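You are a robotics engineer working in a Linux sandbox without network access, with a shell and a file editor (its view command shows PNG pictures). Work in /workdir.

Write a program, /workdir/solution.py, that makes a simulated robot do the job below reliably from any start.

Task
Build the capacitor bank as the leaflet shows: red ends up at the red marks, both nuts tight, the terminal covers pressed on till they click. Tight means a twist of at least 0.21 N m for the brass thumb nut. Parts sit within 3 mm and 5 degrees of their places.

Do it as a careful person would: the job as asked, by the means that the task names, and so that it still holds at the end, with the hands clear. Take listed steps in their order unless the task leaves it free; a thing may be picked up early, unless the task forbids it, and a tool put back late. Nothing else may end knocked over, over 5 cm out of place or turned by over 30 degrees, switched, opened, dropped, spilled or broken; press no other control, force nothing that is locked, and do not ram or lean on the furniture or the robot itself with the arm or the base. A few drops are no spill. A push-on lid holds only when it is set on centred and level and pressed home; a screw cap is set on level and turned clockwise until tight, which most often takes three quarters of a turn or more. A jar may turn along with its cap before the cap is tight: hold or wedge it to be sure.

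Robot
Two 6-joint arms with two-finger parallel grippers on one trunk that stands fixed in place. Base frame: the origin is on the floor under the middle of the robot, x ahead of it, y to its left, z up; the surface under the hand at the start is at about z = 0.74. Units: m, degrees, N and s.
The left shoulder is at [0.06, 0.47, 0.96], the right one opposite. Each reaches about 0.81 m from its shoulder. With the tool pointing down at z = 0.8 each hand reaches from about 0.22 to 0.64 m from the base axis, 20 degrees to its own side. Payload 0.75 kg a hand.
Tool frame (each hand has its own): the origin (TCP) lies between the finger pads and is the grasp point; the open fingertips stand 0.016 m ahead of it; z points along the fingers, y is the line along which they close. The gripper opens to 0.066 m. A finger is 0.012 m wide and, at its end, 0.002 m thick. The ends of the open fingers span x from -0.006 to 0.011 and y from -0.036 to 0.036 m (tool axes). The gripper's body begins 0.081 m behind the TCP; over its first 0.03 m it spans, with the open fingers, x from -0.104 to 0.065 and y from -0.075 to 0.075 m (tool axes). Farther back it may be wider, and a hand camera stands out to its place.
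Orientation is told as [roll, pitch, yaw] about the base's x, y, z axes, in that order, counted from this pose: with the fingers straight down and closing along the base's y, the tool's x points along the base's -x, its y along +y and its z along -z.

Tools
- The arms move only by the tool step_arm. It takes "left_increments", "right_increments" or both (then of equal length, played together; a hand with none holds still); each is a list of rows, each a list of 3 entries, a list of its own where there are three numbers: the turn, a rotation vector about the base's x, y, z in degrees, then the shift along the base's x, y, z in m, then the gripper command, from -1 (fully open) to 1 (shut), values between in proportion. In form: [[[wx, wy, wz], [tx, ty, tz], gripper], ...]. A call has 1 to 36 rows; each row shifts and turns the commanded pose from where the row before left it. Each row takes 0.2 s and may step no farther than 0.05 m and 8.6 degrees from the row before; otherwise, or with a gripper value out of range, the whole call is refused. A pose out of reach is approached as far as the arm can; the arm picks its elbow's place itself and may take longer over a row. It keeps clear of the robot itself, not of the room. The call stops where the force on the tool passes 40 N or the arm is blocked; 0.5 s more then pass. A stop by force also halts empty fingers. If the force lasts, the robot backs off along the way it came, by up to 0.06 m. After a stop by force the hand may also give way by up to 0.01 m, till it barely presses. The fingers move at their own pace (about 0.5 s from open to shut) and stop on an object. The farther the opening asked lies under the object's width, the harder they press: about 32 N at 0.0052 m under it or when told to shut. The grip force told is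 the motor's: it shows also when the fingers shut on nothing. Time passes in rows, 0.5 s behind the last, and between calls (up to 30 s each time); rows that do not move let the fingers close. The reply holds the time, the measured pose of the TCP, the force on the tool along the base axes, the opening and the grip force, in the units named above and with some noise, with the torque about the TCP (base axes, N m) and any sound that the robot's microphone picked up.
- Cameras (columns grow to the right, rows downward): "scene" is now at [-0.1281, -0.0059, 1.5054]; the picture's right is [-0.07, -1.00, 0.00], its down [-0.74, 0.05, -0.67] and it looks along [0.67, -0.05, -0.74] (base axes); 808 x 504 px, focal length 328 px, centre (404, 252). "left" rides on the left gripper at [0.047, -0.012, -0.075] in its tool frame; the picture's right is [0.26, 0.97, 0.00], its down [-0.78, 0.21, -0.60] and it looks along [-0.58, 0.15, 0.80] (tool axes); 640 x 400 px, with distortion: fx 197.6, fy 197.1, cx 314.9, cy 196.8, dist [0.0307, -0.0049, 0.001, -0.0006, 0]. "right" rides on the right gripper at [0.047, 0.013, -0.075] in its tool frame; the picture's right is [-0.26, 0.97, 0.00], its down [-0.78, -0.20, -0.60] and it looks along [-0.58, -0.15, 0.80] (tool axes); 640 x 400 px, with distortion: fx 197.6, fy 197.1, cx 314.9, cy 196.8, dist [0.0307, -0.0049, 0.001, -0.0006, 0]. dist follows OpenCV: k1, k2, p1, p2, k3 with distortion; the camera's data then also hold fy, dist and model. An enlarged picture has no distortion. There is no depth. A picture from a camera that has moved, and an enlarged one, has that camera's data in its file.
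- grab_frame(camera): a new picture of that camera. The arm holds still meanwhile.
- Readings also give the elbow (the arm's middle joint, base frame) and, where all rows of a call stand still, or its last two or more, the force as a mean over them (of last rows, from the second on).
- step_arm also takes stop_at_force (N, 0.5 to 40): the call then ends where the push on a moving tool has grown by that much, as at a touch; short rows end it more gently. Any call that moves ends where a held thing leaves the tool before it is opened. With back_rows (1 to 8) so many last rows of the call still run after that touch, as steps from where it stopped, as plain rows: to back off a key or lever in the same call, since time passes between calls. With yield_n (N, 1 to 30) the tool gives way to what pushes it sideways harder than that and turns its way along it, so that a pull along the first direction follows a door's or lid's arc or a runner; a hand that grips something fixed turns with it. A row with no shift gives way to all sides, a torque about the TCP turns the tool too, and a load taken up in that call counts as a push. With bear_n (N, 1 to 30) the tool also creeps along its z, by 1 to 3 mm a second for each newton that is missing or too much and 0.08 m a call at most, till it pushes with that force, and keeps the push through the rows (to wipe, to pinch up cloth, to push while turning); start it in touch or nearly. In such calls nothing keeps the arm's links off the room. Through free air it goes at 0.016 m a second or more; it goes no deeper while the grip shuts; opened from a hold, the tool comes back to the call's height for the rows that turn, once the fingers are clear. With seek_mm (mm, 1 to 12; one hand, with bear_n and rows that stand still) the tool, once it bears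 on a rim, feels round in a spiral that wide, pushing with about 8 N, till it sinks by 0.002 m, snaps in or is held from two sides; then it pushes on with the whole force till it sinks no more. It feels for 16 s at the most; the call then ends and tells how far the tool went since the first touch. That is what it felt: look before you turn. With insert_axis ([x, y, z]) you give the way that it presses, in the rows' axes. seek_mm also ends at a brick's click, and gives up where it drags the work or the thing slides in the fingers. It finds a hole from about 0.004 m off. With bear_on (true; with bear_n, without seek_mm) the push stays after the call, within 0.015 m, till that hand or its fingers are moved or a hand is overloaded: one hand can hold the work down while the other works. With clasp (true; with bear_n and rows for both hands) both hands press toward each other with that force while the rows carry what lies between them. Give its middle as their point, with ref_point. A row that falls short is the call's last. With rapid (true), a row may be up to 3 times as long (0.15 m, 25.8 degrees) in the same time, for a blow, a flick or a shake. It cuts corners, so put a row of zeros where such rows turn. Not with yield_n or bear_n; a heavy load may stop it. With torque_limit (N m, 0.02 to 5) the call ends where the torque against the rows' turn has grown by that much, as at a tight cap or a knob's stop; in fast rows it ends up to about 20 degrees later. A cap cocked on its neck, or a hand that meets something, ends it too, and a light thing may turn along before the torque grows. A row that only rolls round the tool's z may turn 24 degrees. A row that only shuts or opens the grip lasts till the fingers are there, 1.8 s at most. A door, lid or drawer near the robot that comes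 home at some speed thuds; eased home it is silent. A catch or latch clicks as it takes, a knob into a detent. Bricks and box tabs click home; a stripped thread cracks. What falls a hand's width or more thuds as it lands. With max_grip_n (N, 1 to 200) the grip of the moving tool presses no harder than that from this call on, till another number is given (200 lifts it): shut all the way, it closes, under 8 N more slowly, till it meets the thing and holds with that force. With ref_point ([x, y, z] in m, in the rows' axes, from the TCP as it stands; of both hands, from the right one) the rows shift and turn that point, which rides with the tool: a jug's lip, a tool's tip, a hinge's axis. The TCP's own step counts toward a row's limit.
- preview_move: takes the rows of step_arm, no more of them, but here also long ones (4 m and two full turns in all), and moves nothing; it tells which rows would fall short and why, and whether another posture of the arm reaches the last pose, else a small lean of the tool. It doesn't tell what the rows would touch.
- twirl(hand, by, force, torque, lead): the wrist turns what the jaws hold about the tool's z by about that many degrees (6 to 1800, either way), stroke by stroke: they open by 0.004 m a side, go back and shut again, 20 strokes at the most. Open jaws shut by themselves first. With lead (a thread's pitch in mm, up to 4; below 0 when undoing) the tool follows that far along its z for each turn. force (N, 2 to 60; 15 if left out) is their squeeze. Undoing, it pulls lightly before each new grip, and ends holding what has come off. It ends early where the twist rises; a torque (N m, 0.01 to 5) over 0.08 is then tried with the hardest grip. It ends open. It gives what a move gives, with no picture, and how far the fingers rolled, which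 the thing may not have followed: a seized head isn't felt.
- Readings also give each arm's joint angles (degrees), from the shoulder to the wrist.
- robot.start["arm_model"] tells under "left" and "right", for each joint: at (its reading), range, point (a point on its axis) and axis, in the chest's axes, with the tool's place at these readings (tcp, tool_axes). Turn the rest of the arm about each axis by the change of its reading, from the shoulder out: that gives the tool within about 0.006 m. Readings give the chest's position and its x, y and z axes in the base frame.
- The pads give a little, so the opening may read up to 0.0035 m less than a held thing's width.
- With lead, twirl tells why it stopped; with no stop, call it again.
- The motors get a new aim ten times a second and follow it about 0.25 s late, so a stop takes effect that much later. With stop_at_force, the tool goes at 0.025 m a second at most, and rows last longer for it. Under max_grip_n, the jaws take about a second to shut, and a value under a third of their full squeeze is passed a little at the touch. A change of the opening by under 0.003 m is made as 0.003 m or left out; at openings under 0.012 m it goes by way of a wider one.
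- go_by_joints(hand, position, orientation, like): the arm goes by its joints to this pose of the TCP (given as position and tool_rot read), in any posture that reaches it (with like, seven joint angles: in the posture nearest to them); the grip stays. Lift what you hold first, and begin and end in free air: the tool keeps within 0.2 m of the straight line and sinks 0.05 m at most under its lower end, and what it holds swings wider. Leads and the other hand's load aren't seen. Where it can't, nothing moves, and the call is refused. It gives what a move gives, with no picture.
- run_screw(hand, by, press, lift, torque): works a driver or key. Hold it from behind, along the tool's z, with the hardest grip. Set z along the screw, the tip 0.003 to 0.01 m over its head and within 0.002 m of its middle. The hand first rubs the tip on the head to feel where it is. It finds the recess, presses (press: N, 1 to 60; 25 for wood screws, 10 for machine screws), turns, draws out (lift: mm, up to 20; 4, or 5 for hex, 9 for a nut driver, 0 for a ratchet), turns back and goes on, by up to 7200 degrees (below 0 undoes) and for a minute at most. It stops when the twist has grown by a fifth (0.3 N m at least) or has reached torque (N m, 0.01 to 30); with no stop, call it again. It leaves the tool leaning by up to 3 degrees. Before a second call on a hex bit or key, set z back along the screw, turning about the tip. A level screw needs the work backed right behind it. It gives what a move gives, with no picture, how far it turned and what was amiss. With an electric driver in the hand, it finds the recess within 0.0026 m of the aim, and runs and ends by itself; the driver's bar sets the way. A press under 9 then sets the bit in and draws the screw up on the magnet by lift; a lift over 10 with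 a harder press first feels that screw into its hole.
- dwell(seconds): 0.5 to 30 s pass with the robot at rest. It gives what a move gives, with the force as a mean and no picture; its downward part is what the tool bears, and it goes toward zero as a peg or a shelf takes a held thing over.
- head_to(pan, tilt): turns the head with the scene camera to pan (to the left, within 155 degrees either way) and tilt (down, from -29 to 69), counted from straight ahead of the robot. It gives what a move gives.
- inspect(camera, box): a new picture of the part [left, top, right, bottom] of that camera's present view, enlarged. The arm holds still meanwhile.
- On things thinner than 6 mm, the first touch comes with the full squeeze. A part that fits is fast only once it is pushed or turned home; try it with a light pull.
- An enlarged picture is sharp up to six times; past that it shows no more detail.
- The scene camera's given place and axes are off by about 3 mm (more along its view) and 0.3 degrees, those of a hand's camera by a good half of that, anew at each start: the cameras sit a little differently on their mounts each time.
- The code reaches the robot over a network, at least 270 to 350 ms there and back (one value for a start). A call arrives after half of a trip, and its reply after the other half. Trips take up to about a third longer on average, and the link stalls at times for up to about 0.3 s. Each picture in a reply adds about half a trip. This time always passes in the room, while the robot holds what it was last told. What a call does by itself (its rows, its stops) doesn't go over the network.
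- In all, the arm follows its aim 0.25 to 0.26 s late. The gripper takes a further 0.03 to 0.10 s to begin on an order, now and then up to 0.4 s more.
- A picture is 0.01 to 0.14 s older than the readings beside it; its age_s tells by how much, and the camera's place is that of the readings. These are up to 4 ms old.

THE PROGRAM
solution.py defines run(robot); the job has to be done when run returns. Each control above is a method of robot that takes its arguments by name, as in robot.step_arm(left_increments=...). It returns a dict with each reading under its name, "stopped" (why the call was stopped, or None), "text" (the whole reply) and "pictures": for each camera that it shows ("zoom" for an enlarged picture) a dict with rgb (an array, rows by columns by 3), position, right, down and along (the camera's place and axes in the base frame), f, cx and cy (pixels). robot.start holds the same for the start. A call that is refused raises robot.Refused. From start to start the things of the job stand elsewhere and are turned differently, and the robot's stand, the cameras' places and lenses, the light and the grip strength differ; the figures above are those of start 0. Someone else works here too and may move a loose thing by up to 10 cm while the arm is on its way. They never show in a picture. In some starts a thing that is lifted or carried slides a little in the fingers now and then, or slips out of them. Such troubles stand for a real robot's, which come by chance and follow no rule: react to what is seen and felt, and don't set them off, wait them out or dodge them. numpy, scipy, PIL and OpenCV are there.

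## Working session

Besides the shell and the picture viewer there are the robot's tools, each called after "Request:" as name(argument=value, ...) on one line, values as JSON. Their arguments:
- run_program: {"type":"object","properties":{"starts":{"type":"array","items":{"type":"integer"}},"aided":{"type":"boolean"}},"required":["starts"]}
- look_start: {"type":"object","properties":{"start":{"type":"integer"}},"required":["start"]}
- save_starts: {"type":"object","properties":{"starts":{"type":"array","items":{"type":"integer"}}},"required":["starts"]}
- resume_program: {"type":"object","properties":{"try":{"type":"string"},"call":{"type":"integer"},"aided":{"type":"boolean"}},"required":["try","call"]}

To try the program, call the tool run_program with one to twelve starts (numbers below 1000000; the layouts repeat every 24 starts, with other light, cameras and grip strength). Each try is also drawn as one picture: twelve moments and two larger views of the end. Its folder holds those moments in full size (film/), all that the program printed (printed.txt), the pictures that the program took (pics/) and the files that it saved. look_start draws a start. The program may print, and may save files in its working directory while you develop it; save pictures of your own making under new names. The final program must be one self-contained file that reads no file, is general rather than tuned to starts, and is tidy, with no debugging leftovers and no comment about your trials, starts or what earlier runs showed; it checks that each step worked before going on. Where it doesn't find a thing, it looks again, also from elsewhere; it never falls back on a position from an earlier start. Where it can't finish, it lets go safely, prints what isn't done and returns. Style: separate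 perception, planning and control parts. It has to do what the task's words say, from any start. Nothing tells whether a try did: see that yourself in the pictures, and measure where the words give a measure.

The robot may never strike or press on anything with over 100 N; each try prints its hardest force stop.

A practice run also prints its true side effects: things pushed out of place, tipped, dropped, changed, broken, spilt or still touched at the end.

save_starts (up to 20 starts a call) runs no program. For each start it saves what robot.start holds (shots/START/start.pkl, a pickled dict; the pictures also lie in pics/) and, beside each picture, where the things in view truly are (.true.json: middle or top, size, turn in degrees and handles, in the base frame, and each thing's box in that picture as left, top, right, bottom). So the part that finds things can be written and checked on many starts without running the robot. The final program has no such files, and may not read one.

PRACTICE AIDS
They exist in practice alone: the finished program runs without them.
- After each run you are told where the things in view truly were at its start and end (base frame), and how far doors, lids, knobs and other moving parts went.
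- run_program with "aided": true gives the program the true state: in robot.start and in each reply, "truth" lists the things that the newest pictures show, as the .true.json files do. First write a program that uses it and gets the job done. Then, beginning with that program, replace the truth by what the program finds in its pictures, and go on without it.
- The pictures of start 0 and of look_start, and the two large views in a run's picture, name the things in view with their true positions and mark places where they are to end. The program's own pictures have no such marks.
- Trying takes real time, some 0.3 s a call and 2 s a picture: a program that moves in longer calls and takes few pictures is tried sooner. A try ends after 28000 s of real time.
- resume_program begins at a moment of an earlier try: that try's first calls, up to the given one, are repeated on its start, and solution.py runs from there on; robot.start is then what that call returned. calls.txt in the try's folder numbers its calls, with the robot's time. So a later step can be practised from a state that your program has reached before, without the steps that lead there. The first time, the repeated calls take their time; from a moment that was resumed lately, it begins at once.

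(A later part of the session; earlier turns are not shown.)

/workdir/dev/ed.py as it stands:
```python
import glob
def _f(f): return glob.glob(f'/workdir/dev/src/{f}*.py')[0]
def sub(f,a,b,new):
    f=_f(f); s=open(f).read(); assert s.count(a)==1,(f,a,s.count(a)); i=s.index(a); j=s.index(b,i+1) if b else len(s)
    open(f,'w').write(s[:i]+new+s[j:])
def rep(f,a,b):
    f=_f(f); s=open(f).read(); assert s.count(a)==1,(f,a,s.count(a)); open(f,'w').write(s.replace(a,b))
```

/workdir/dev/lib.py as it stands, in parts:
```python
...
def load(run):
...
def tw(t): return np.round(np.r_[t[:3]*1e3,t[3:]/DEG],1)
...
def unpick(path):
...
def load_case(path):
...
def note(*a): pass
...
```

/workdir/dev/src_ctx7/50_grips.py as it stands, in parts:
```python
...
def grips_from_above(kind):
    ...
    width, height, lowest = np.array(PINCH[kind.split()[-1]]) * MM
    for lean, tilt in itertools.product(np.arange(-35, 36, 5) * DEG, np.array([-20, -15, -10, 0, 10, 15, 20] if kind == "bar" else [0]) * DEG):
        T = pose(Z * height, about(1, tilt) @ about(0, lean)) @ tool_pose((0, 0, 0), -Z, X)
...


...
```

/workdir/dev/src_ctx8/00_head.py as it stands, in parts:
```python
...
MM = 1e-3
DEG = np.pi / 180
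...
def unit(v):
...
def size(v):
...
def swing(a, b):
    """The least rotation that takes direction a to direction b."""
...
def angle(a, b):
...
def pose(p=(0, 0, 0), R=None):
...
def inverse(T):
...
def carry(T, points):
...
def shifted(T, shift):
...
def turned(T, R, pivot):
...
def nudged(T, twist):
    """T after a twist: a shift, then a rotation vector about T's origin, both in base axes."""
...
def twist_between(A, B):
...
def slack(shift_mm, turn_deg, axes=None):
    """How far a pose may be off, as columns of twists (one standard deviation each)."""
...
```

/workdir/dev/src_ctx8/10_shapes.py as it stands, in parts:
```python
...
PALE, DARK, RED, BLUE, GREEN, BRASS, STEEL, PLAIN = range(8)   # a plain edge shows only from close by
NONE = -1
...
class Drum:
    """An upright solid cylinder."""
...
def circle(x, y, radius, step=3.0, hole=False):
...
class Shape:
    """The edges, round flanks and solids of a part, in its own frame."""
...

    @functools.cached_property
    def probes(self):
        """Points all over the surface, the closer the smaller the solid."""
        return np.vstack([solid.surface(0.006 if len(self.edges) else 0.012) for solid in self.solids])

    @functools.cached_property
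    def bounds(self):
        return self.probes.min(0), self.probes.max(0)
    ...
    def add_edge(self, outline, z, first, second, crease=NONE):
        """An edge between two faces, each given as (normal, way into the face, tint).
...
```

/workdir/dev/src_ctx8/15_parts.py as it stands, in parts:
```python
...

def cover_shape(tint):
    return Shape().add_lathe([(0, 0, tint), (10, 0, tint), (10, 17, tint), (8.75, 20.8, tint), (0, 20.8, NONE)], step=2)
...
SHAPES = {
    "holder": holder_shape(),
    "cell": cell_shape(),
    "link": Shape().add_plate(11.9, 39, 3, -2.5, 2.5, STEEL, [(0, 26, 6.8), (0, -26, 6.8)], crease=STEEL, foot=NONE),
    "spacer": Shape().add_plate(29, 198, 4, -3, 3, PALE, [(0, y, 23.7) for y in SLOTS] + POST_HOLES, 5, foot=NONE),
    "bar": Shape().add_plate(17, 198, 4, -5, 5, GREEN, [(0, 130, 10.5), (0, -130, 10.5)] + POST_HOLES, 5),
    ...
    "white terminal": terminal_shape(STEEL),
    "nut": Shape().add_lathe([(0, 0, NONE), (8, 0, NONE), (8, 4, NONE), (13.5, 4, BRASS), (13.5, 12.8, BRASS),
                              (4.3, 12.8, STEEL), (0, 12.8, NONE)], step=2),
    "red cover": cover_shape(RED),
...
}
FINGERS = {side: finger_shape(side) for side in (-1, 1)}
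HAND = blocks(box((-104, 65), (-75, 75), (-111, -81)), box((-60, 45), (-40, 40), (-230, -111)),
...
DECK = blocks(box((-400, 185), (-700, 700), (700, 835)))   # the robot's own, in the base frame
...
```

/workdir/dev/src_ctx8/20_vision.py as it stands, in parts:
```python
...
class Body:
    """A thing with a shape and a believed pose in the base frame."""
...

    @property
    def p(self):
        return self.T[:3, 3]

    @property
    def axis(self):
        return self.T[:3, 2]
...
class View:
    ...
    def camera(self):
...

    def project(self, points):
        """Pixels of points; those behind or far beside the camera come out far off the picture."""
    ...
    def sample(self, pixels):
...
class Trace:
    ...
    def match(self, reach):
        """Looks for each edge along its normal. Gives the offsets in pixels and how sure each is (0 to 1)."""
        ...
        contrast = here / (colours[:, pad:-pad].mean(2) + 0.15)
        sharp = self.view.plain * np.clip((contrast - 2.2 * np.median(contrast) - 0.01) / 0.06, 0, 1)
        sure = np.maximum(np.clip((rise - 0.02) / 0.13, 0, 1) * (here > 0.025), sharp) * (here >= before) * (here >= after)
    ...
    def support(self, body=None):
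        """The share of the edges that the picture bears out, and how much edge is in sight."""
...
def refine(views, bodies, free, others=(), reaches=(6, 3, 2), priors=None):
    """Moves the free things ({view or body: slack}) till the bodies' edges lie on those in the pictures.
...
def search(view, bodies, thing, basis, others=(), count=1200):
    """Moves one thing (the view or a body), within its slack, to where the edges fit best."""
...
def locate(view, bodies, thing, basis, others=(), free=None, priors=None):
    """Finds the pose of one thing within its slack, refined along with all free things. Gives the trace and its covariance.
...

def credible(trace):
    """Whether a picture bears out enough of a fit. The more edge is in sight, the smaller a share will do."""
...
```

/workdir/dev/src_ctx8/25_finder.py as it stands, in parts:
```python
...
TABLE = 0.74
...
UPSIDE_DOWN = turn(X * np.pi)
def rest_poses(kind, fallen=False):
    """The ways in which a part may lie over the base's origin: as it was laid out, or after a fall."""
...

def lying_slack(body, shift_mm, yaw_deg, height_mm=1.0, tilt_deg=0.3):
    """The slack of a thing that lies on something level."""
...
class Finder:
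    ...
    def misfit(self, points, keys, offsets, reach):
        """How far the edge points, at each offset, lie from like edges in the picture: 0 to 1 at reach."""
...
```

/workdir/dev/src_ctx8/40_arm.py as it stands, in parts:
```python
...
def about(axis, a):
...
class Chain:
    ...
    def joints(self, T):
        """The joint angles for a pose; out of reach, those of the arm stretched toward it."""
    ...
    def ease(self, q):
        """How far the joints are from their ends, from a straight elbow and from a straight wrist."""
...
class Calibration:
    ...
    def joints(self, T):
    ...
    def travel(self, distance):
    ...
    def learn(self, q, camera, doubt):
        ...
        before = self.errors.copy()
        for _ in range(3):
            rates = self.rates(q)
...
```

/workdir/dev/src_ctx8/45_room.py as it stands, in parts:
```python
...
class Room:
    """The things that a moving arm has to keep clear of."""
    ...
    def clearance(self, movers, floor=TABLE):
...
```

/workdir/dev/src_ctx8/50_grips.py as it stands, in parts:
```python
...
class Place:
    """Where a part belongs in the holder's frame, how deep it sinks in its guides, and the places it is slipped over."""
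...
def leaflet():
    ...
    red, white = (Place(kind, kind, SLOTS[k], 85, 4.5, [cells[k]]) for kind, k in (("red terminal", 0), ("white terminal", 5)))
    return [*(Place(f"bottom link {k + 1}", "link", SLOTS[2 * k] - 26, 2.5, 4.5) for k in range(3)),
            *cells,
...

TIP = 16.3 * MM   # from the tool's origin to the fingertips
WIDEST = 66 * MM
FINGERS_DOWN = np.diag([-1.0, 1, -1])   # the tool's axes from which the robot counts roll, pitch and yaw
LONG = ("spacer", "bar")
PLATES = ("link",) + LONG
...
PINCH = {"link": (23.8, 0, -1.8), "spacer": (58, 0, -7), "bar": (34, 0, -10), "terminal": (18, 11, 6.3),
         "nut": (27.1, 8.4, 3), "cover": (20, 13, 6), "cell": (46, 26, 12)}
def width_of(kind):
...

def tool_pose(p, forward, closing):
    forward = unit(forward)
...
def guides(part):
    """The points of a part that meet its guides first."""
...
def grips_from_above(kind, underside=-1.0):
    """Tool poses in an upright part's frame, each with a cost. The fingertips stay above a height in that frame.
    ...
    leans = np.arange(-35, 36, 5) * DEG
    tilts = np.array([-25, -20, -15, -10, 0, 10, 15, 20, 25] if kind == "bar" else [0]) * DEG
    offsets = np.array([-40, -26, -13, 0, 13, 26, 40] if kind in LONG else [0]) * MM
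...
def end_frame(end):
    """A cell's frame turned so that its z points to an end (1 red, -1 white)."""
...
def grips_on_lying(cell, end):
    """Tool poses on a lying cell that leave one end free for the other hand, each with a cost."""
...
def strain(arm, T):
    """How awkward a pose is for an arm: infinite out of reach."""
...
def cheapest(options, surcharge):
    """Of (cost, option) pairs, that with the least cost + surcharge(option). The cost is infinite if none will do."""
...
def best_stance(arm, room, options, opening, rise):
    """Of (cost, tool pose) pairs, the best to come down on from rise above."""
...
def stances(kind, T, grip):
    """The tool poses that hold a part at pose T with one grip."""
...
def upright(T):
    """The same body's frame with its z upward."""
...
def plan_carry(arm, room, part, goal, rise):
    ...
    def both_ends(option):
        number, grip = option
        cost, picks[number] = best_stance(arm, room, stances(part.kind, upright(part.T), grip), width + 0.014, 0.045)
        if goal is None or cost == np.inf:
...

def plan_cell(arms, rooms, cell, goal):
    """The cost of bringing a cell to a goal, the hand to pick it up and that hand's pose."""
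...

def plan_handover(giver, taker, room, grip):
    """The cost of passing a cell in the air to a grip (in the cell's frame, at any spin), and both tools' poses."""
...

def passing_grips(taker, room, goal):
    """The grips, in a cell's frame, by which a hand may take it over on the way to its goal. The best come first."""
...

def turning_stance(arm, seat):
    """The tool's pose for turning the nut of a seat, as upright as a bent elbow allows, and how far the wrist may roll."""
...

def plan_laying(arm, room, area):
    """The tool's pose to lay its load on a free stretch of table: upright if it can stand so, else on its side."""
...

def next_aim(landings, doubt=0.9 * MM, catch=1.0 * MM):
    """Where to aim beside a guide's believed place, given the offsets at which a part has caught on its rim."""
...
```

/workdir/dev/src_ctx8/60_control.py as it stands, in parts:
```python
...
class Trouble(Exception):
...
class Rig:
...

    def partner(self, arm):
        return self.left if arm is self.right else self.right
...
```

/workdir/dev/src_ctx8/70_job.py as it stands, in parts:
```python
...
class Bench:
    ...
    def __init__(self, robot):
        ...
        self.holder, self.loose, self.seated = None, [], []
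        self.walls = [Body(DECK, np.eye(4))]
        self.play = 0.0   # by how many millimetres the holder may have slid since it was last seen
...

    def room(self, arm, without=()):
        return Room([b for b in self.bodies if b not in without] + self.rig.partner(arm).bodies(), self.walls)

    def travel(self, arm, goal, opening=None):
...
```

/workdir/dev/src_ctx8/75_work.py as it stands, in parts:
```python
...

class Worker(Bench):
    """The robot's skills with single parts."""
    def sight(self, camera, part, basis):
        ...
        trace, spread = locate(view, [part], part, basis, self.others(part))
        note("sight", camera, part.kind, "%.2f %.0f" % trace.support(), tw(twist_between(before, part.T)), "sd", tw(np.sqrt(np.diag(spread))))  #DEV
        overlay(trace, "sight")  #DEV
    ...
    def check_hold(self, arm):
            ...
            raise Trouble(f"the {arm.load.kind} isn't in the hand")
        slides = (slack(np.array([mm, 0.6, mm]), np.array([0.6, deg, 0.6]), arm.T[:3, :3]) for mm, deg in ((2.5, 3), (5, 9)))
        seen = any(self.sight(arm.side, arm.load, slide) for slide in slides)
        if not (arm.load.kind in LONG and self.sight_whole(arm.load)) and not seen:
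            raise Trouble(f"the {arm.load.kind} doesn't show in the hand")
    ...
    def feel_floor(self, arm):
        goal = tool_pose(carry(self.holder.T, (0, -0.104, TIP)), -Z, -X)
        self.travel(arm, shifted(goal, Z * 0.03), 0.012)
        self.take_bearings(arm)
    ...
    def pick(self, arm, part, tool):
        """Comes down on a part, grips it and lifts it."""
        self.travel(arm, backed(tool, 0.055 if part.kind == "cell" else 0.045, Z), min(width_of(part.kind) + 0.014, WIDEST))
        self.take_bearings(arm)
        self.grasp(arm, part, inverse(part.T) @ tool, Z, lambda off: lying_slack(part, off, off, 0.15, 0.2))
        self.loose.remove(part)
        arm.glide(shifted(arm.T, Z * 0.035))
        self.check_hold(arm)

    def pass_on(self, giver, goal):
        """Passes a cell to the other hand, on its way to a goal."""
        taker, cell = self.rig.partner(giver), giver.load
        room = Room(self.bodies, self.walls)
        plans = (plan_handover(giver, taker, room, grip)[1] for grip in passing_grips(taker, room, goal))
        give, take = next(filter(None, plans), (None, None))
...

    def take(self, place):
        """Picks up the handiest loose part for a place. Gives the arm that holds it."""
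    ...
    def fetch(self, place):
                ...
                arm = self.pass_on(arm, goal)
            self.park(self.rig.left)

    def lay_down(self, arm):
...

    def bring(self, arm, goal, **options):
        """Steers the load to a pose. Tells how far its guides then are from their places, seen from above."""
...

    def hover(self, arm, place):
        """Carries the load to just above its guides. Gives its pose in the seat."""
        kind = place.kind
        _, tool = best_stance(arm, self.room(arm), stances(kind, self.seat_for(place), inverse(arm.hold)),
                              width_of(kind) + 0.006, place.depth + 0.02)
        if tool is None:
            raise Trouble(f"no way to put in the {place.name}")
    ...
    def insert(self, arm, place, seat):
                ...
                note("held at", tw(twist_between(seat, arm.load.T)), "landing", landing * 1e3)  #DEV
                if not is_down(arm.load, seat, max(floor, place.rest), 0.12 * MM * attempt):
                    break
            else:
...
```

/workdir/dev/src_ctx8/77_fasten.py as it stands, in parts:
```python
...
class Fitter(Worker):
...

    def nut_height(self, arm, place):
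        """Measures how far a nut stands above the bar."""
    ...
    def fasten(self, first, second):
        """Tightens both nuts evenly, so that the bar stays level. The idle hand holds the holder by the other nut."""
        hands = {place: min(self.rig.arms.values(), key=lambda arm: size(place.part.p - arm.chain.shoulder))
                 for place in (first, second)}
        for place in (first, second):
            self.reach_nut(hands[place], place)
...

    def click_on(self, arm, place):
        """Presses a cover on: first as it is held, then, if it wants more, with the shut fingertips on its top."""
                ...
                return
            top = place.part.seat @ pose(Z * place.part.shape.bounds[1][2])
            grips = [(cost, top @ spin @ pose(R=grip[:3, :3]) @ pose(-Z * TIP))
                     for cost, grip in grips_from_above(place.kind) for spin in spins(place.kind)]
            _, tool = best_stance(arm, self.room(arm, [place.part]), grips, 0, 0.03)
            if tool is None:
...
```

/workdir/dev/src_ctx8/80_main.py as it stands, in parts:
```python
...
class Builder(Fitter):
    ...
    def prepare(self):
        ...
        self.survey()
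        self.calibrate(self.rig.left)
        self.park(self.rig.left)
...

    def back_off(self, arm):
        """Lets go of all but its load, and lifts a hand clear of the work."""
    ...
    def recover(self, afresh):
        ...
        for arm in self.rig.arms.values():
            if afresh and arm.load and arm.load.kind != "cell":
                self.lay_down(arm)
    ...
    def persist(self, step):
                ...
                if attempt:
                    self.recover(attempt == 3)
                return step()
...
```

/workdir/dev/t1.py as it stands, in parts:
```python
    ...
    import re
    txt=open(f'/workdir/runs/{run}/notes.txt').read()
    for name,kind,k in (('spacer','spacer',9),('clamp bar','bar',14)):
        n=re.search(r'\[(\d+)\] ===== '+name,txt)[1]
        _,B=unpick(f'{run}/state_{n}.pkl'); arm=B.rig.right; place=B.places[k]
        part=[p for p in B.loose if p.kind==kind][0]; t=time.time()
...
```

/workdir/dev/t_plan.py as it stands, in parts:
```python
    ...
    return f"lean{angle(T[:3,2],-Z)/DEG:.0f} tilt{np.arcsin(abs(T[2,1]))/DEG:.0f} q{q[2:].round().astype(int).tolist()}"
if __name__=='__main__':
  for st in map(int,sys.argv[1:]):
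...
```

View /tmp/a.jpg

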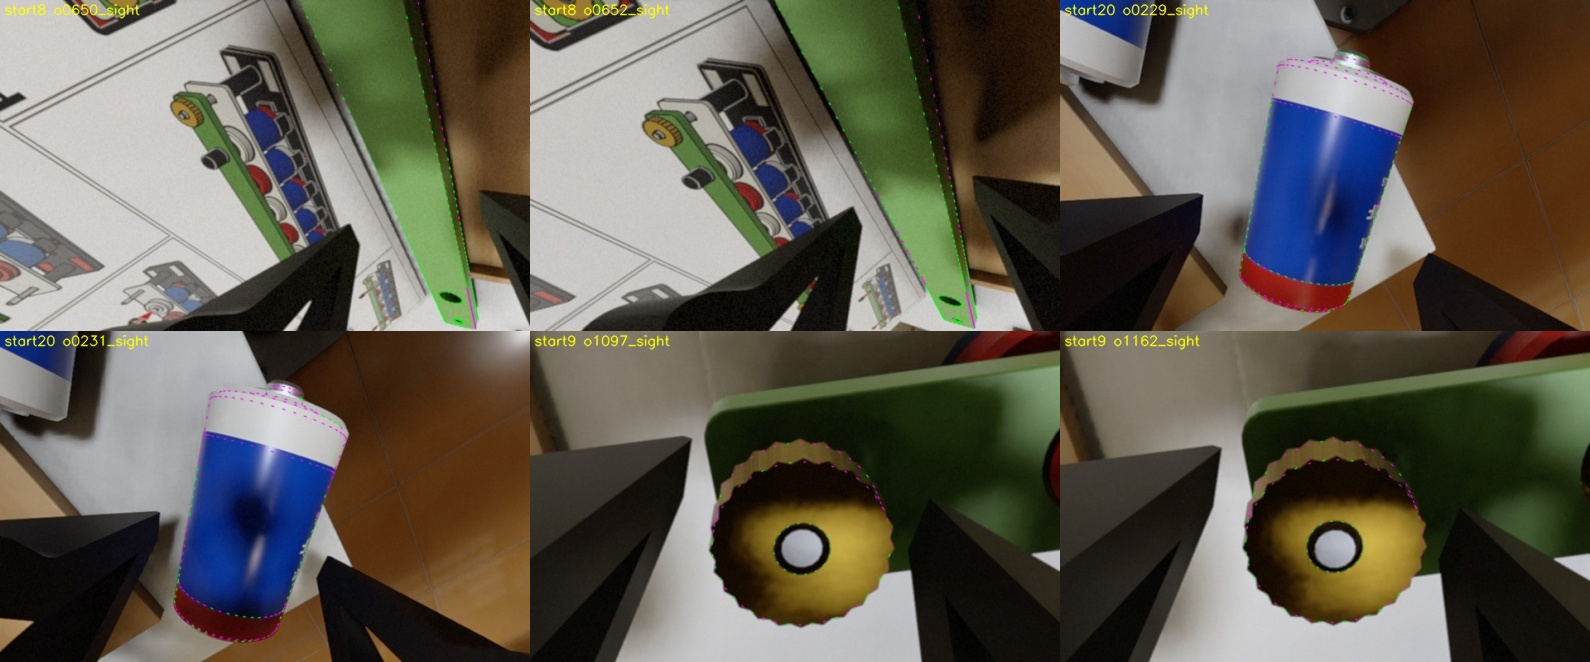

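```bash
cd /workdir/dev; cat > /tmp/e1.py <<'E'
import sys; sys.path.insert(0,'/workdir/dev')
from ed import *
# --- toothed nut
rep('15','''def cover_shape(tint):''','''def knurl_shape():
    """The nut as it shows from close by, with its 24 teeth."""
    shape, around = Shape(), np.arange(49) * np.pi / 24
    corners = np.where(np.arange(49) % 2, 13.3, 14)[:, None] * np.c_[np.cos(around), np.sin(around)]
    runs = np.diff(corners, axis=0)
    teeth = np.c_[corners[:-1] + runs / 2, unit(runs[:, ::-1] * (1, -1)), np.linalg.norm(runs, axis=1)]
    bore, hub = circle(0, 0, 4.3, 2, hole=True), circle(0, 0, 8, 2)
    for outline, z, up, tint in ((teeth, 13, 1, BRASS), (teeth, 4, -1, BRASS), (hub, 0, -1, BRASS),
                                 (bore, 13, 1, PLAIN), (bore, 0, -1, PLAIN)):
        shape.add_edge(outline, z, ((0, up), (-1, 0), tint), ((1, 0), (0, -up), tint), PLAIN)
    shape.solids = [Drum(0, 0, 13.3, 4, 13), Drum(0, 0, 8, 0, 4)]
    return shape


def cover_shape(tint):''')
rep('15','''(13.5, 4, BRASS), (13.5, 12.8, BRASS),
                              (4.3, 12.8, STEEL), (0, 12.8, NONE)]''','''(13.6, 4, BRASS), (13.6, 13, BRASS),
                              (4.3, 13, STEEL), (0, 13, NONE)]''')
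rep('15','''FINGERS = {''','''KNURL = knurl_shape()
FINGERS = {''')
rep('20','''def credible(trace):''','''def fit_teeth(view, nut, basis, others, expected):
    """Refines a nut's pose on its teeth, whose turn is unknown. Gives the trace."""
    fits, free = [], np.c_[basis, slack(0, np.array([0, 0, 3]), nut.T[:3, :3])]
    for spin in np.arange(0, 15, 3) * DEG:
        probe = Body(KNURL, nut.T @ pose(R=about(2, spin)))
        fits += refine([view], [probe], {probe: free}, others, (8, 4, 2), {probe: expected @ pose(R=about(2, spin))})[0]
    trace = max(fits, key=lambda fit: fit.support()[0])
    nut.T = pose(trace.bodies[0].p, swing(nut.axis, trace.bodies[0].axis) @ nut.T[:3, :3])
    return trace


def credible(trace):''')
rep('75','''        note("sight", camera, part.kind, "%.2f''','''        if part.kind == "nut" and camera != "scene":
            trace = fit_teeth(view, part, basis, self.others(part), before)
        note("sight", camera, part.kind, "%.2f''')
sub('75','''        slides = (slack(''','''        if not (arm.load.kind in LONG and self.sight_whole''','''        hold, swings = arm.hold, () if arm.load.kind in LONG else (20, -20, 40, -40)
        for mm, deg, swung in ((2.5, 3, 0), (5, 9, 0), *((3, 6, swung) for swung in swings)):
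            arm.hold = turned(hold, about(1, swung * DEG), Z * 0.012)
            seen = self.sight(arm.side, arm.load, slack(np.array([mm, 0.6, mm]), np.array([0.6, deg, 0.6]), arm.T[:3, :3]))
            if seen:
                break
        else:
            arm.hold, arm.load.T = hold, arm.T @ hold
''')
rep('75','''class Worker(Bench):''','''def is_threaded(part, seat, depth):
    """Whether a nut's bore has come over the tip of its post, so that it slides down when it is let go."""
    shift, _, tilt = misfit(part, seat)
    return part.kind == "nut" and size(shift[:2]) < 2.5 * MM and shift[2] + 4.3 * MM * np.sin(tilt) < depth - 0.8 * MM


class Worker(Bench):''')
rep('75','''                if not is_down(arm.load, seat, max(floor, place.rest), 0.12 * MM * attempt):
''','''                if not (is_down(arm.load, seat, max(floor, place.rest), 0.12 * MM * attempt) or is_threaded(arm.load, seat, place.depth)):
''')
# --- bar
rep('50','[-25, -20, -15, -10, 0, 10, 15, 20, 25]','[-20, -15, -10, 0, 10, 15, 20]')
rep('50','''def tool_pose(p''','''def gape(kind):
    """The opening with which the fingers come down on a part."""
    return min(width_of(kind) + (9 if kind == "bar" else 14) * MM, WIDEST)


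def tool_pose(p''')
rep('50','grip), width + 0.014, 0.045)','grip), gape(part.kind), 0.045)')
rep('75','min(width_of(part.kind) + 0.014, WIDEST))','gape(part.kind))')
rep('75','''        self.grasp(arm, part, inverse(part.T) @ tool, Z, lambda off: lying_slack(part, off, off, 0.15, 0.2))
        self.loose.remove(part)
''','''        level = (1.2, 0.6) if part.kind == "cell" else (0.15, 0.2)   # only a cell is big enough to show its own height
        self.grasp(arm, part, inverse(part.T) @ tool, Z, lambda off: lying_slack(part, off, off, *level))
        self.loose.remove(part)
        self.vacated.append(Body(part.shape, part.T, part.kind))
''')
E
python3 /tmp/e1.py; cat > /tmp/t6.py <<'E'
exec(open('/workdir/dev/lib.py').read())
for c in ['035_start20/c0229_cell','035_start20/c0231_cell','035_start20/c0249_cell']:
    for h,t in((0.15,0.2),(1.2,0.6),(2,1)):
        view,part,basis,others=load_case(c+'.pkl'); b=part.T
        tr,sp=locate(view,[part],part,lying_slack(part,2.5,2.5,h,t),others)
        print(c,h,'%.2f'%tr.support()[0],tw(twist_between(b,part.T)))
for c in ['035_start2/c0868','035_start2/c0886','035_start2/c0903','035_start2/c0940','035_start9/c1097','035_start9/c1162','035_start8/c1291']:
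    for sw in (0,20,-20,40,-40) if c[-4:]<'0910' else (0,):
        view,part,basis,others=load_case(c+'_nut.pkl'); b=part.T
        if sw:
            part.T=view.T@turned(inverse(view.T)@part.T,about(1,sw*DEG),Z*0.012); basis=slack(np.array([3,0.6,3]),np.array([0.6,6,0.6]),view.T[:3,:3])
        e=part.T; t=time.time()
        tr,sp=locate(view,[part],part,basis,others); s=tr.support()[0]
        tr=fit_teeth(view,part,basis,[o for o in others if o is not part],e)
        print(c,sw,'%.2f %.2f'%(s,tr.support()[0]),tw(twist_between(b,part.T)),'%.2fs'%(time.time()-t))
E
python3 /tmp/t6.py
```

```text
035_start20/c0229_cell 0.15 0.56 [-1.1  1.9  0.2 -0.   0.   0.2]
035_start20/c0229_cell 1.2 0.79 [-1.4  1.   2.9 -0.1  0.1  0.2]
035_start20/c0229_cell 2 0.79 [-1.4  1.   3.  -0.   0.1  0.2]
035_start20/c0231_cell 0.15 0.35 [-0.3  0.7  0.1 -0.   0.  -0.2]
035_start20/c0231_cell 1.2 0.82 [-0.8 -0.3  2.9  0.  -0.  -0.1]
035_start20/c0231_cell 2 0.83 [-0.8 -0.3  2.9  0.1  0.1 -0.1]
035_start20/c0249_cell 0.15 0.67 [-0.7  2.1  0.2  0.1 -0.1  0.1]
035_start20/c0249_cell 1.2 0.82 [-1.   1.3  2.7  0.   0.   0.2]
035_start20/c0249_cell 2 0.82 [-1.   1.3  2.8  0.   0.   0.2]
035_start2/c0868 0 0.36 0.44 [ 1.  -0.9  0.6  0.  -2.2 -0. ] 0.15s
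035_start2/c0868 20 0.61 0.88 [ -1.5  -3.2   0.7 -26.   14.9  -0.5] 0.15s
035_start2/c0868 -20 0.22 0.28 [ -0.5   1.3  -2.2  17.6 -11.    0.3] 0.16s
035_start2/c0868 40 0.60 0.88 [ -1.5  -3.2   0.7 -26.   14.9  -0.6] 0.15s
035_start2/c0868 -40 0.21 0.28 [  1.3   4.4  -0.9  30.2 -18.1   0.7] 0.16s
035_start2/c0886 0 0.33 0.41 [ 0.2 -0.2  1.5 -1.6 -1.7  0. ] 0.15s
035_start2/c0886 20 0.73 0.84 [ -0.6  -3.6   0.8 -31.8   8.7  -0.4] 0.15s
035_start2/c0886 -20 0.28 0.40 [ 3.7 12.2 -3.3  9.2 -3.8  0.1] 0.17s
035_start2/c0886 40 0.74 0.84 [ -0.6  -3.6   0.8 -31.8   8.6  -0.5] 0.15s
035_start2/c0886 -40 0.23 0.28 [ 0.4  4.8 -2.9 24.2 -7.5  0.2] 0.16s
035_start2/c0903 0 0.37 0.40 [-1.9  0.   1.1 -2.6  1.8  0.1] 0.15s
035_start2/c0903 20 0.66 0.93 [-2.6 -1.1 -0.4 -9.1 33.4  0.2] 0.15s
035_start2/c0903 -20 0.28 0.29 [  0.1   0.4  -2.2   5.1 -16.7   0. ] 0.16s
035_start2/c0903 40 0.71 0.93 [-2.6 -1.1 -0.4 -9.1 33.4  0.2] 0.15s
035_start2/c0903 -40 0.35 0.32 [  2.3   1.8   1.8  10.  -36.4  -0.1] 0.15s
035_start2/c0940 0 0.37 0.41 [-1.1 -1.7 -0.1  0.  -0.   0.9] 0.16s
035_start9/c1097 0 0.61 0.59 [-0.3  0.2 -0.1  0.1 -0.1  0. ] 0.16s
035_start9/c1162 0 0.56 0.54 [-0.1  0.1 -0.4  0.2  0.1  0. ] 0.16s
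035_start8/c1291 0 0.38 0.38 [ 1.2 -2.9 -0.  -0.3  0.4  3. ] 0.17s
```

```bash
cd /workdir/dev; cat > /tmp/t7.py <<'E'
exec(open('/workdir/dev/lib.py').read())
def ov(tr):
    v=tr.view; im=(255*np.clip(v.rgb,0,1)[:,:,::-1]**0.8).astype(np.uint8).copy()
    off,sure=tr.match(2.5)
    for p,n,a,s in zip(tr.pixels,tr.normal,off,sure):
        c=(0,255,0) if s>0.2 and abs(a)<1.2 else (255,0,255) if s>0.2 else (255,255,0); t=n[::-1]*(1,-1)*1.5
        cv2.line(im,tuple(np.round((p-t)*8).astype(int).tolist()),tuple(np.round((p+t)*8).astype(int).tolist()),c,1,cv2.LINE_AA,3)
    c=tr.pixels.mean(0).astype(int); c=np.clip(c,(160,160),(480,240))
    return cv2.resize(im[c[1]-160:c[1]+160,c[0]-160:c[0]+160],None,fx=1.6,fy=1.6)
ims=[]
for c in ['035_start2/c0940','035_start9/c1097','035_start8/c1291']:
        view,part,basis,others=load_case(c+'_nut.pkl'); b=part.T
        tr,sp=locate(view,[part],part,basis,others); s=tr.support()[0]
        tr=fit_teeth(view,part,basis,others,b); ims.append(ov(tr)); print(b[:3,3],angle(b[:3,2],Z)/DEG,view.camera[:3,3])
cv2.imwrite('/tmp/a.jpg',np.hstack(ims))
E
python3 /tmp/t7.py
```

```text
[0.36 0.1  0.75] 1.9591610328521831 [0.3  0.04 0.85]
[0.47 0.05 0.86] 0.053485429782096 [0.51 0.05 0.96]
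[0.31 0.1  0.75] 18.06609497959928 [0.28 0.02 0.86]
```

View /tmp/a.jpg

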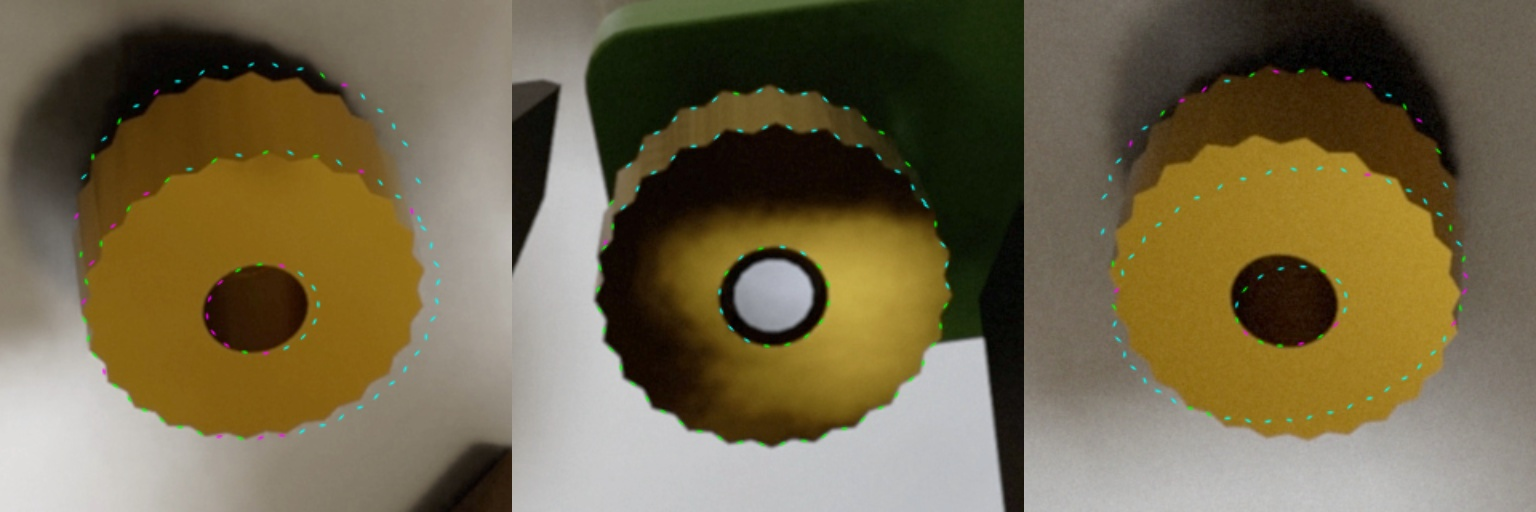

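```bash
cd /workdir/dev; cat > /tmp/t8.py <<'E'
exec(open('/workdir/dev/lib.py').read())
import random,collections
random.seed(1)
fs=glob.glob('/workdir/runs/035_start*/c*.pkl'); fs.sort()
by=collections.defaultdict(list)
for f in fs: by[f.split('/')[-1][6:-4]].append(f)
for kind,l in sorted(by.items()):
    T,F=[],[]
    for f in random.sample(l,min(len(l),30)):
        view,part,basis,others=load_case(f)
        if kind=='bearings':
            T0=view.T
            tr,_=locate(view,part,view,basis,others)
            if tr.support()[1]<25: continue
            T.append(tr.support()[0])
            view.T=nudged(T0,np.r_[0.02,0.015,0.01,0.05,-0.05,0.03]); tr,_=locate(view,part,view,basis,others); F.append(tr.support()[0])
            continue
        if part.kind=='nut': part.shape=SHAPES['nut']
        b=part.T
        for out,start in((T,b),(F,shifted(b,view.camera[:3,:3]@np.array([0.012,0.012,0.01])))):
            part.T=start
            bs=basis if out is T else slack(1.5,1.5)
            tr,_=locate(view,[part],part,bs,others)
            if part.kind=='nut' and view.bend is None and view.screens and size(view.camera[:3,3]-part.p)<0.4: tr=fit_teeth(view,part,bs,others,start)
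            out.append(tr.support()[0])
    print(f'{kind:15s} true',np.percentile(T,[0,10,50]).round(2),'false',np.percentile(F,[50,90,100]).round(2),flush=True)
E
python3 /tmp/t8.py > /tmp/before.txt; cat > /tmp/e2.py <<'E'
import sys; sys.path.insert(0,'/workdir/dev')
from ed import *
rep('20','''    def project(self, points):''','''    @functools.cached_property
    def grain(self):
        """The contrast that the picture's noise gives to a step of two pixels."""
        rows = sum(self.rgb[k:k - 3:6] for k in range(3)) / 3
        return np.median(np.linalg.norm(rows[:, 2::3] - rows[:, :-2:3], axis=2) / (rows[:, 1:-1:3].mean(2) + 0.15))

    def project(self, points):''')
rep('20','2.2 * np.median(contrast) - 0.01','2.2 * min(np.median(contrast), 1.5 * self.view.grain) - 0.01')
E
python3 /tmp/e2.py; python3 /tmp/t8.py > /tmp/after.txt; paste /tmp/before.txt <(cut -c16- /tmp/after.txt)
```

```text
bar             true [0.71 0.75 0.86] false [0.57 0.68 0.79]	 true [0.82 0.88 0.95] false [0.59 0.81 0.92]
bearings        true [0.5  0.56 0.73] false [0.2  0.28 0.91]	 true [0.62 0.7  0.87] false [0.2  0.28 0.97]
black_cover     true [0.56 0.59 0.66] false [0.24 0.35 0.5 ]	 true [0.56 0.62 0.7 ] false [0.24 0.35 0.51]
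cell            true [0.52 0.63 0.71] false [0.2  0.26 0.31]	 true [0.8  0.83 0.87] false [0.2  0.26 0.31]
link            true [0.74 0.85 0.94] false [0.3  0.46 0.5 ]	 true [0.78 0.86 0.96] false [0.3  0.47 0.49]
nut             true [0.33 0.82 0.86] false [0.24 0.38 0.6 ]	 true [0.35 0.89 0.96] false [0.24 0.38 0.6 ]
red_cover       true [0.6  0.71 0.8 ] false [0.24 0.33 0.43]	 true [0.72 0.78 0.87] false [0.24 0.33 0.43]
red_terminal    true [0.54 0.65 0.73] false [0.27 0.34 0.38]	 true [0.63 0.8  0.89] false [0.28 0.34 0.57]
spacer          true [0.69 0.73 0.84] false [0.33 0.56 0.63]	 true [0.78 0.86 0.91] false [0.33 0.57 0.75]
white_terminal  true [0.74 0.75 0.78] false [0.24 0.3  0.39]	 true [0.82 0.89 0.92] false [0.25 0.3  0.39]
```

```bash
cd /workdir/dev; cat > /tmp/e3.py <<'E'
import sys; sys.path.insert(0,'/workdir/dev')
from ed import *
rep('50','''TIP = 16.3''','''def shelves(kind):
    """The spots on the half-built bank where a small part can be set down, for the other hand to take it."""
    if kind.endswith("terminal"):
        return [Place(f"{kind} on a link", kind, y, 90, 0) for y in (-52, 52)]
    if kind == "nut" or kind.endswith("cover"):
        return [Place(f"{kind} on the bar", kind, y, 100, 0) for y in (-80, -40, 0, 40, 80)]
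    return []


TIP = 16.3''')
sub('50','def plan_cell(','def plan_handover(','''def plan_cell(placer, helper, room, cell, goal):
    """The cost of bringing a cell to the hand that puts it in at a goal, the hand to pick it up and that hand's pose."""
    top = np.sign(goal[2, 2])
    if abs(cell.axis[2]) > 0.7:
        flip = cell.axis[2] * top < 0
        options = [(extra, arm, plan_carry(arm, room, cell, None if flip or arm is helper else upright(goal), 0.03))
                   for arm, extra in zip((helper, placer), (0, 40) if flip else (60, 8))]
    else:
        options = [(extra, arm, best_stance(arm, room, grips_on_lying(cell, end * top), gape("cell"), 0.045))
                   for arm, end, extra in ((helper, 1, 5), (helper, -1, 17), (placer, -1, 15), (placer, 1, 30))]
    return min(((cost + extra, arm, tool) for extra, arm, (cost, tool) in options), key=lambda option: option[0])


def placing_grips(arm, room, goal):
    """The grips, in a cell's frame, by which a hand can put it in at a goal, each with a cost. The best come first."""
    costs = [(cost + 1.5 * best_stance(arm, room, stances("cell", upright(goal), grip), 0.052, 0.03)[0],
              end_frame(goal[2, 2]) @ grip) for cost, grip in grips_from_above("cell")]
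    return sorted(costs, key=lambda pair: pair[0])


''')
sub('50','def passing_grips(','def turning_stance(','''def passing_grips(taker, placer, room, goal):
    """The grips, in a cell's frame, by which a hand may take it over on the way to its goal. The best come first."""
    from_below = end_frame(-goal[2, 2]) @ tool_pose(Z * (PINCH["cell"][2] * MM + TIP), -Z, X)
    if taker is not placer:
        return [from_below] + [tool_pose(X * (TIP - 6 * MM), -X, Y * side) for side in (1, -1)]
    return [grip for cost, grip in placing_grips(taker, room, goal)[:4] if cost < np.inf] + [from_below]


''')
sub('50','def plan_laying(','def next_aim(','''def plan_laying(arm, room, vacated):
    """The tool's pose to lay its load where a part lay before: as a like one lay there, or on its side on the bare table."""
    part, options = arm.load, []
    for spot in vacated:
        if spot.kind == part.kind:
            ends = [np.eye(4)] + [pose(R=UPSIDE_DOWN)] * (part.kind in PLATES + ("cell",))
            options += [option for end in ends for option in stances(part.kind, spot.T @ end, inverse(arm.hold))]
        if carry(spot.T, spot.shape.probes)[:, 2].min() < TABLE + 3 * MM and part.kind not in LONG:
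            for pitch, yaw in itertools.product(np.arange(-52, 53, 13) * DEG, np.arange(0, 360, 45) * DEG):
                T = pose(spot.p * (1, 1, 0), about(2, yaw) @ about(1, pitch) @ FINGERS_DOWN)
                T[2, 3] = TABLE - carry(T @ arm.hold, part.shape.probes)[:, 2].min()
                options.append((20 + (abs((T @ arm.hold)[2, 2]) / 0.15) ** 2, T))
    free = [(cost, T) for cost, T in options if strain(arm, T) < np.inf and room.clearance([Body(part.shape, T @ arm.hold)], 0) > 0.008]
    return best_stance(arm, room, free, width_of(part.kind) + 0.008, 0.04)[1]


''')
rep('25','''def lying_slack(''','''def settled(body):
    """The pose that a body takes when it is let go: laid on the nearest of its ways to rest."""
    rest = max(rest_poses(body.kind) + rest_poses(body.kind, True), key=lambda T: T[:3, 2] @ body.axis - 5 * abs(T[2, 3] - body.p[2]))
    level = unit(body.axis * (1, 1, 0)) * size(rest[:2, 2]) + Z * rest[2, 2]
    return pose((*body.p[:2], rest[2, 3]), swing(body.axis, level) @ body.T[:3, :3])


def lying_slack(''')
rep('70','''    def room(self, arm, without=()):
        return Room([b for b in self.bodies if b not in without] + self.rig.partner(arm).bodies(), self.walls)
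''','''    def room(self, arm=None, without=None):
        """What stands in an arm's way; with no arm named, what will once the other one is parked."""
        return Room([b for b in self.bodies if b is not without] + (self.rig.partner(arm).bodies() if arm else []), self.walls)
''')
rep('70','''        self.walls = [Body(DECK''','''        self.vacated = []   # parts as they lay before they were picked up
        self.walls = [Body(DECK''')
rep('77','self.room(arm, [place.part])','self.room(arm, place.part)')
rep('75','''        self.vacated.append(Body(part.shape, part.T, part.kind))
''','''        if part.p[2] < self.holder.p[2] + 0.07:
            self.vacated.append(Body(part.shape, part.T, part.kind))
''')
rep('75','''        """Comes down on a part, grips it and lifts it."""
''','''        """Comes down on a part, grips it and lifts it."""
        self.park(self.rig.partner(arm))
''')
rep('75','''    def pass_on(self, giver, goal):
        """Passes a cell to the other hand, on its way to a goal."""
        taker, cell = self.rig.partner(giver), giver.load
        room = Room(self.bodies, self.walls)
        plans = (plan_handover(giver, taker, room, grip)[1] for grip in passing_grips(taker, room, goal))''','''    def pass_on(self, giver, placer, goal):
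        """Passes a cell to the other hand, on its way to the hand that puts it in at a goal."""
        taker, cell, room = self.rig.partner(giver), giver.load, self.room()
        plans = (plan_handover(giver, taker, room, grip)[1] for grip in passing_grips(taker, placer, room, goal))''')
sub('75','    def take(self, place):','    def bring(self','''    def take(self, kind, plans):
        """Picks up the handiest loose part of a kind. plans(part) gives the ways to do so: cost, arm and tool pose."""
        options = [(*plan, part) for part in self.loose if part.kind == kind for plan in plans(part)]
        if not options:
            raise Trouble(f"no {kind} is in sight")
        cost, arm, tool, part = min(options, key=lambda option: option[0])
        note("take", cost, arm.side, part.p)  #DEV
        if cost == np.inf:
            raise Trouble(f"no {kind} can be gripped")
        self.pick(arm, part, tool)
        return arm

    def fetch_cell(self, place):
        """Gets a cell into the hand that best reaches its place, gripped at the end that is to be on top. Gives that arm."""
        goal = self.holder.T @ place.T
        placer, helper = sorted(self.rig.arms.values(),
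                                key=lambda arm: placing_grips(arm, self.room(), goal)[0][0] + 4 * (arm is self.rig.left))
        arm = self.rig.laden or self.take("cell", lambda cell: [plan_cell(placer, helper, self.room(without=cell), cell, goal)])
        while arm is not placer or arm.hold[2, 2] * goal[2, 2] > -0.7:
            arm = self.pass_on(arm, placer, goal)
        return arm

    def carrying(self, arm, part, place):
        """The cost of taking a part to a place with one hand, and the tool's pose to pick it up."""
        return plan_carry(arm, self.room(without=part), part, self.holder.T @ place.T, place.depth + 0.02)

    def fetch(self, place):
        """Gets the part for a place into a hand that reaches it, if need be by way of a shelf. Gives that arm."""
        kind = place.kind
        targets = {arm: [(0, place)] + [(2 + self.carrying(self.rig.partner(arm), Body(SHAPES[kind], self.holder.T @ shelf.T, kind), place)[0], shelf)
                                        for shelf in shelves(kind)] for arm in self.rig.arms.values()}

        def plans(part):
            for arm in targets:
                cost, target = cheapest(targets[arm], lambda target: self.carrying(arm, part, target)[0])
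                yield cost + (arm is self.rig.left), arm, target and self.carrying(arm, part, target)[1]

        arm = self.rig.laden or self.take(kind, plans)
        _, target = cheapest(targets[arm], lambda target: 1.5 * self.stance(arm, target, self.room())[0])
        if target in (place, None):
            return arm
        self.put(arm, target)
        self.seated.remove(target.part)
        self.loose.append(target.part)
        target.part.T = pose((*target.part.p[:2], self.seat_for(target)[2, 3]))
        return self.take(kind, plans)

    def lay_down(self, arm):
        """Lays the load where a part lay before."""
        part, goal = arm.load, plan_laying(arm, self.room(arm), self.vacated)
        if goal is None:
            raise Trouble(f"there is no room to lay down the {part.kind}")
        self.travel(arm, shifted(goal, Z * 0.04))
        self.take_bearings(arm)
        self.line_up(arm, goal @ arm.hold, 0.008)
        self.sink(arm, goal @ arm.hold, -0.002, -0.002)
        self.let_go(arm)
        part.T = settled(part)
        self.loose.append(part)

''')
rep('75','''    def hover(self, arm, place):
        """Carries the load to just above its guides. Gives its pose in the seat."""
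        kind = place.kind
        _, tool = best_stance(arm, self.room(arm), stances(kind, self.seat_for(place), inverse(arm.hold)),
                              width_of(kind) + 0.006, place.depth + 0.02)
''','''    def stance(self, arm, place, room):
        """The cost of putting the load in a place as it is held, and the tool's pose for that."""
        return best_stance(arm, room, stances(place.kind, self.seat_for(place), inverse(arm.hold)),
                           width_of(place.kind) + 0.006, place.depth + 0.02)

    def hover(self, arm, place):
        """Carries the load to just above its guides. Gives its pose in the seat."""
        self.park(self.rig.partner(arm))
        _, tool = self.stance(arm, place, self.room(arm))
''')
rep('75','''        goal = tool_pose(carry(self.holder.T, (0, -0.104, TIP)), -Z, -X)
''','''        """Touches the holder's floor, if the arm reaches it with ease."""
        goal = tool_pose(carry(self.holder.T, (0, 0.104 * np.sign(arm.chain.shoulder[1]), TIP)), -Z, X * np.sign(arm.chain.shoulder[1]))
        if strain(arm, goal) > 4:
            return
''')
rep('60','''    def partner(self, arm):''','''    @property
    def laden(self):
        """The arm that holds something, if one does."""
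        return next((arm for arm in self.arms.values() if arm.load), None)

    def partner(self, arm):''')
sub('80','        self.calibrate(self.rig.left)','    def back_off','''        for arm in (self.rig.left, self.rig.right):
            self.park(self.rig.partner(arm))
            self.calibrate(arm)
            self.feel_floor(arm)

    def fill(self, place):
        if place.part is None:
            arm = self.fetch_cell(place) if place.kind == "cell" else self.fetch(place)
            self.put(arm, place, self.press_held if place.kind.endswith("cover") else None)
        if place.kind.endswith("cover"):
            self.click_on(place)

''')
rep('80','''            if afresh and arm.load and arm.load.kind != "cell":''','''            if afresh and arm.load and arm.load.kind != "cell":''')
rep('80','self.recover(attempt == 3)','self.recover(attempt in (2, 4))')
sub('77','    def click_on(','        for _ in range(3):','''    def press_held(self, arm):
        self.press_home(arm, arm.load.p, (6, 10, 14, 18))

    def click_on(self, place):
        """Presses a cover that didn't click as it was held, with the shut fingertips on its top."""
        arm = self.nearest(place.part)
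''')
rep('77','''            top = place.part.seat''','''            self.park(self.rig.partner(arm))
            top = place.part.seat''')
rep('77','''        hands = {place: min(self.rig.arms.values(), key=lambda arm: size(place.part.p - arm.chain.shoulder))
                 for place in (first, second)}
''','''        hands = {place: self.nearest(place.part) for place in (first, second)}
''')
rep('77','''    def nut_height(''','''    def nearest(self, part):
        return min(self.rig.arms.values(), key=lambda arm: size(part.p - arm.chain.shoulder))

    def nut_height(''')
rep('77','''        self.park(self.rig.left)
''','')
E
python3 /tmp/e3.py; cat > /tmp/t9.py <<'E'
exec(open('/workdir/dev/lib.py').read())
# dry plan of the whole job on a surveyed state
def dry(path,dy=0,dx=0):
    n,B=unpick(path); B.vacated=[]; B.places=leaflet()
    for b in B.bodies+B.walls[1:]: b.T=shifted(b.T,(dx,dy,0))
    out=[]
    def pick(arm,part,tool):
        B.loose.remove(part); arm.load=part; arm.hold=inverse(tool)@part.T; out.append(f'{arm.side[0]}^{arm.calibration.joints(tool)[2]/DEG:.0f}')
    def put(arm,place,mf=None):
        c,tool=B.stance(arm,place,B.room())
        if tool is None: raise Trouble('no stance')
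        part=arm.load; part.T=part.seat=tool@arm.hold; arm.load=None; B.seated.append(part); place.part=part
        out.append(f'{arm.side[0]}{"_" if place.depth else "~"}{arm.calibration.joints(tool)[2]/DEG:.0f}/{angle(tool[:3,2],-Z)/DEG:.0f}({c:.0f})')
    def pass_on(giver,placer,goal):
        taker,cell,room=B.rig.partner(giver),giver.load,B.room()
        plans=(plan_handover(giver,taker,room,grip)[1] for grip in passing_grips(taker,placer,room,goal))
        give,take=next(filter(None,plans),(None,None))
        if give is None: raise Trouble('no pass')
        taker.load,giver.load=cell,None; taker.hold=inverse(take)@give@giver.hold; out.append('>')
        if len(out)>200: raise Trouble('loop')
        return taker
    B.pick,B.put,B.pass_on=pick,put,pass_on; B.click_on=lambda p:0
    for p in B.places:
        t=time.time(); out.append('| '+p.name.replace('bottom link','bl').replace('terminal','t'))
        try: B.fill(p)
        except Trouble as e: out.append(f'TROUBLE {e}'); break
        if time.time()-t>8: out.append(f'{time.time()-t:.0f}s')
    print(path,dx,dy,' '.join(out),flush=True)
    print('   floor',[round(strain(a,tool_pose(carry(B.holder.T,(0,0.104*np.sign(a.chain.shoulder[1]),TIP)),-Z,X*np.sign(a.chain.shoulder[1]))),1) for a in B.rig.arms.values()])
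def first(run):
    import re
    n=re.search(r'\[(\d+)\] ===== bottom link 1',open(f'/workdir/runs/{run}/notes.txt').read())[1]
    return f'{run}/state_{n}.pkl'
if __name__=='__main__':
    for a in sys.argv[1:]:
        r,*d=a.split(','); dry(first(r),*map(float,d))
E
(python3 /tmp/t9.py 035_start21 035_start8 > /tmp/o1.txt 2>&1 &) ; python3 /tmp/t9.py 035_start20 034_start11 2>&1; sleep 5; cat /tmp/o1.txt
```

```text
035_start20/state_50.pkl 0 0 | bl 1 r^77 r_45/25(5) | bl 2 r^82 r_63/10(1) | bl 3 r^83 r_75/5(1) | cell 1 l^100 > r_52/30(0) | cell 2 l^130 > r_55/20(0) | cell 3 l^93 > r_57/10(0) | cell 4 l^115 > r_65/5(0) | cell 5 l^71 > r_71/0(0) | cell 6 l^67 > r_82/0(0) | spacer r^39 r_71/10(0) | top link 1 r^56 r_61/25(0) | top link 2 r^37 r_89/35(0) | red t r^99 r_54/30(0) | white t r^81 r_80/0(0) | clamp bar r^49 r_98/36(1) | nut 1 r^117 r_87/0(0) | nut 2 r^127 r~54/20(0) l^56 l_81/20(0) | red cover r^117 r_60/35(0) | black cover r^130 r_72/5(0)
   floor [inf, np.float64(0.0)]
034_start11/state_49.pkl 0 0 | bl 1 r^127 r_58/5(1) | bl 2 r^119 r_76/5(1) | bl 3 r^110 r_93/5(1) | cell 1 l^79 > r_58/10(0) | cell 2 l^110 > r_66/5(0) | cell 3 l^81 > r_72/0(0) | cell 4 l^65 > r_83/0(0) | cell 5 l^61 > r_91/0(0) | cell 6 l^48 > r_97/0(0) | spacer r^53 r_84/5(0) | top link 1 r^94 r_69/5(0) | top link 2 r^106 r_88/5(0) | red t r^76 r_65/15(0) | white t r^109 r_95/0(0) | clamp bar r^51 r_101/22(0) | nut 1 r^124 r_99/0(0) | nut 2 r^67 r_63/25(0) | red cover r^135 r_63/15(0) | black cover r^109 r_94/0(0)
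   floor [inf, np.float64(0.0)]
035_start21/state_50.pkl 0 0 | bl 1 l^96 l_76/5(0) | bl 2 l^90 l_62/10(0) | bl 3 r^100 r_63/5(1) | cell 1 l^90 l_85/0(0) | cell 2 l^115 > r_56/35(0) | cell 3 l^125 > r_61/25(0) | cell 4 l^67 > > > r_64/15(0) | cell 5 l^96 > r_66/5(0) | cell 6 l^115 > > > r_74/0(0) | spacer r^47 r_64/15(0) | top link 1 l^68 l_64/0(0) | top link 2 r^96 r_61/10(0) | red t r^80 r~63/10(0) l^60 l_104/20(0) | white t r^107 r_72/0(0) | clamp bar r^50 r_86/36(1) | nut 1 r^124 r_83/0(0) | nut 2 r^121 r~59/10(0) l^61 l_110/20(0) 10s | red cover r^125 r~68/25(0) l^61 l_93/10(0) 14s | black cover r^128 r_71/0(0)
```

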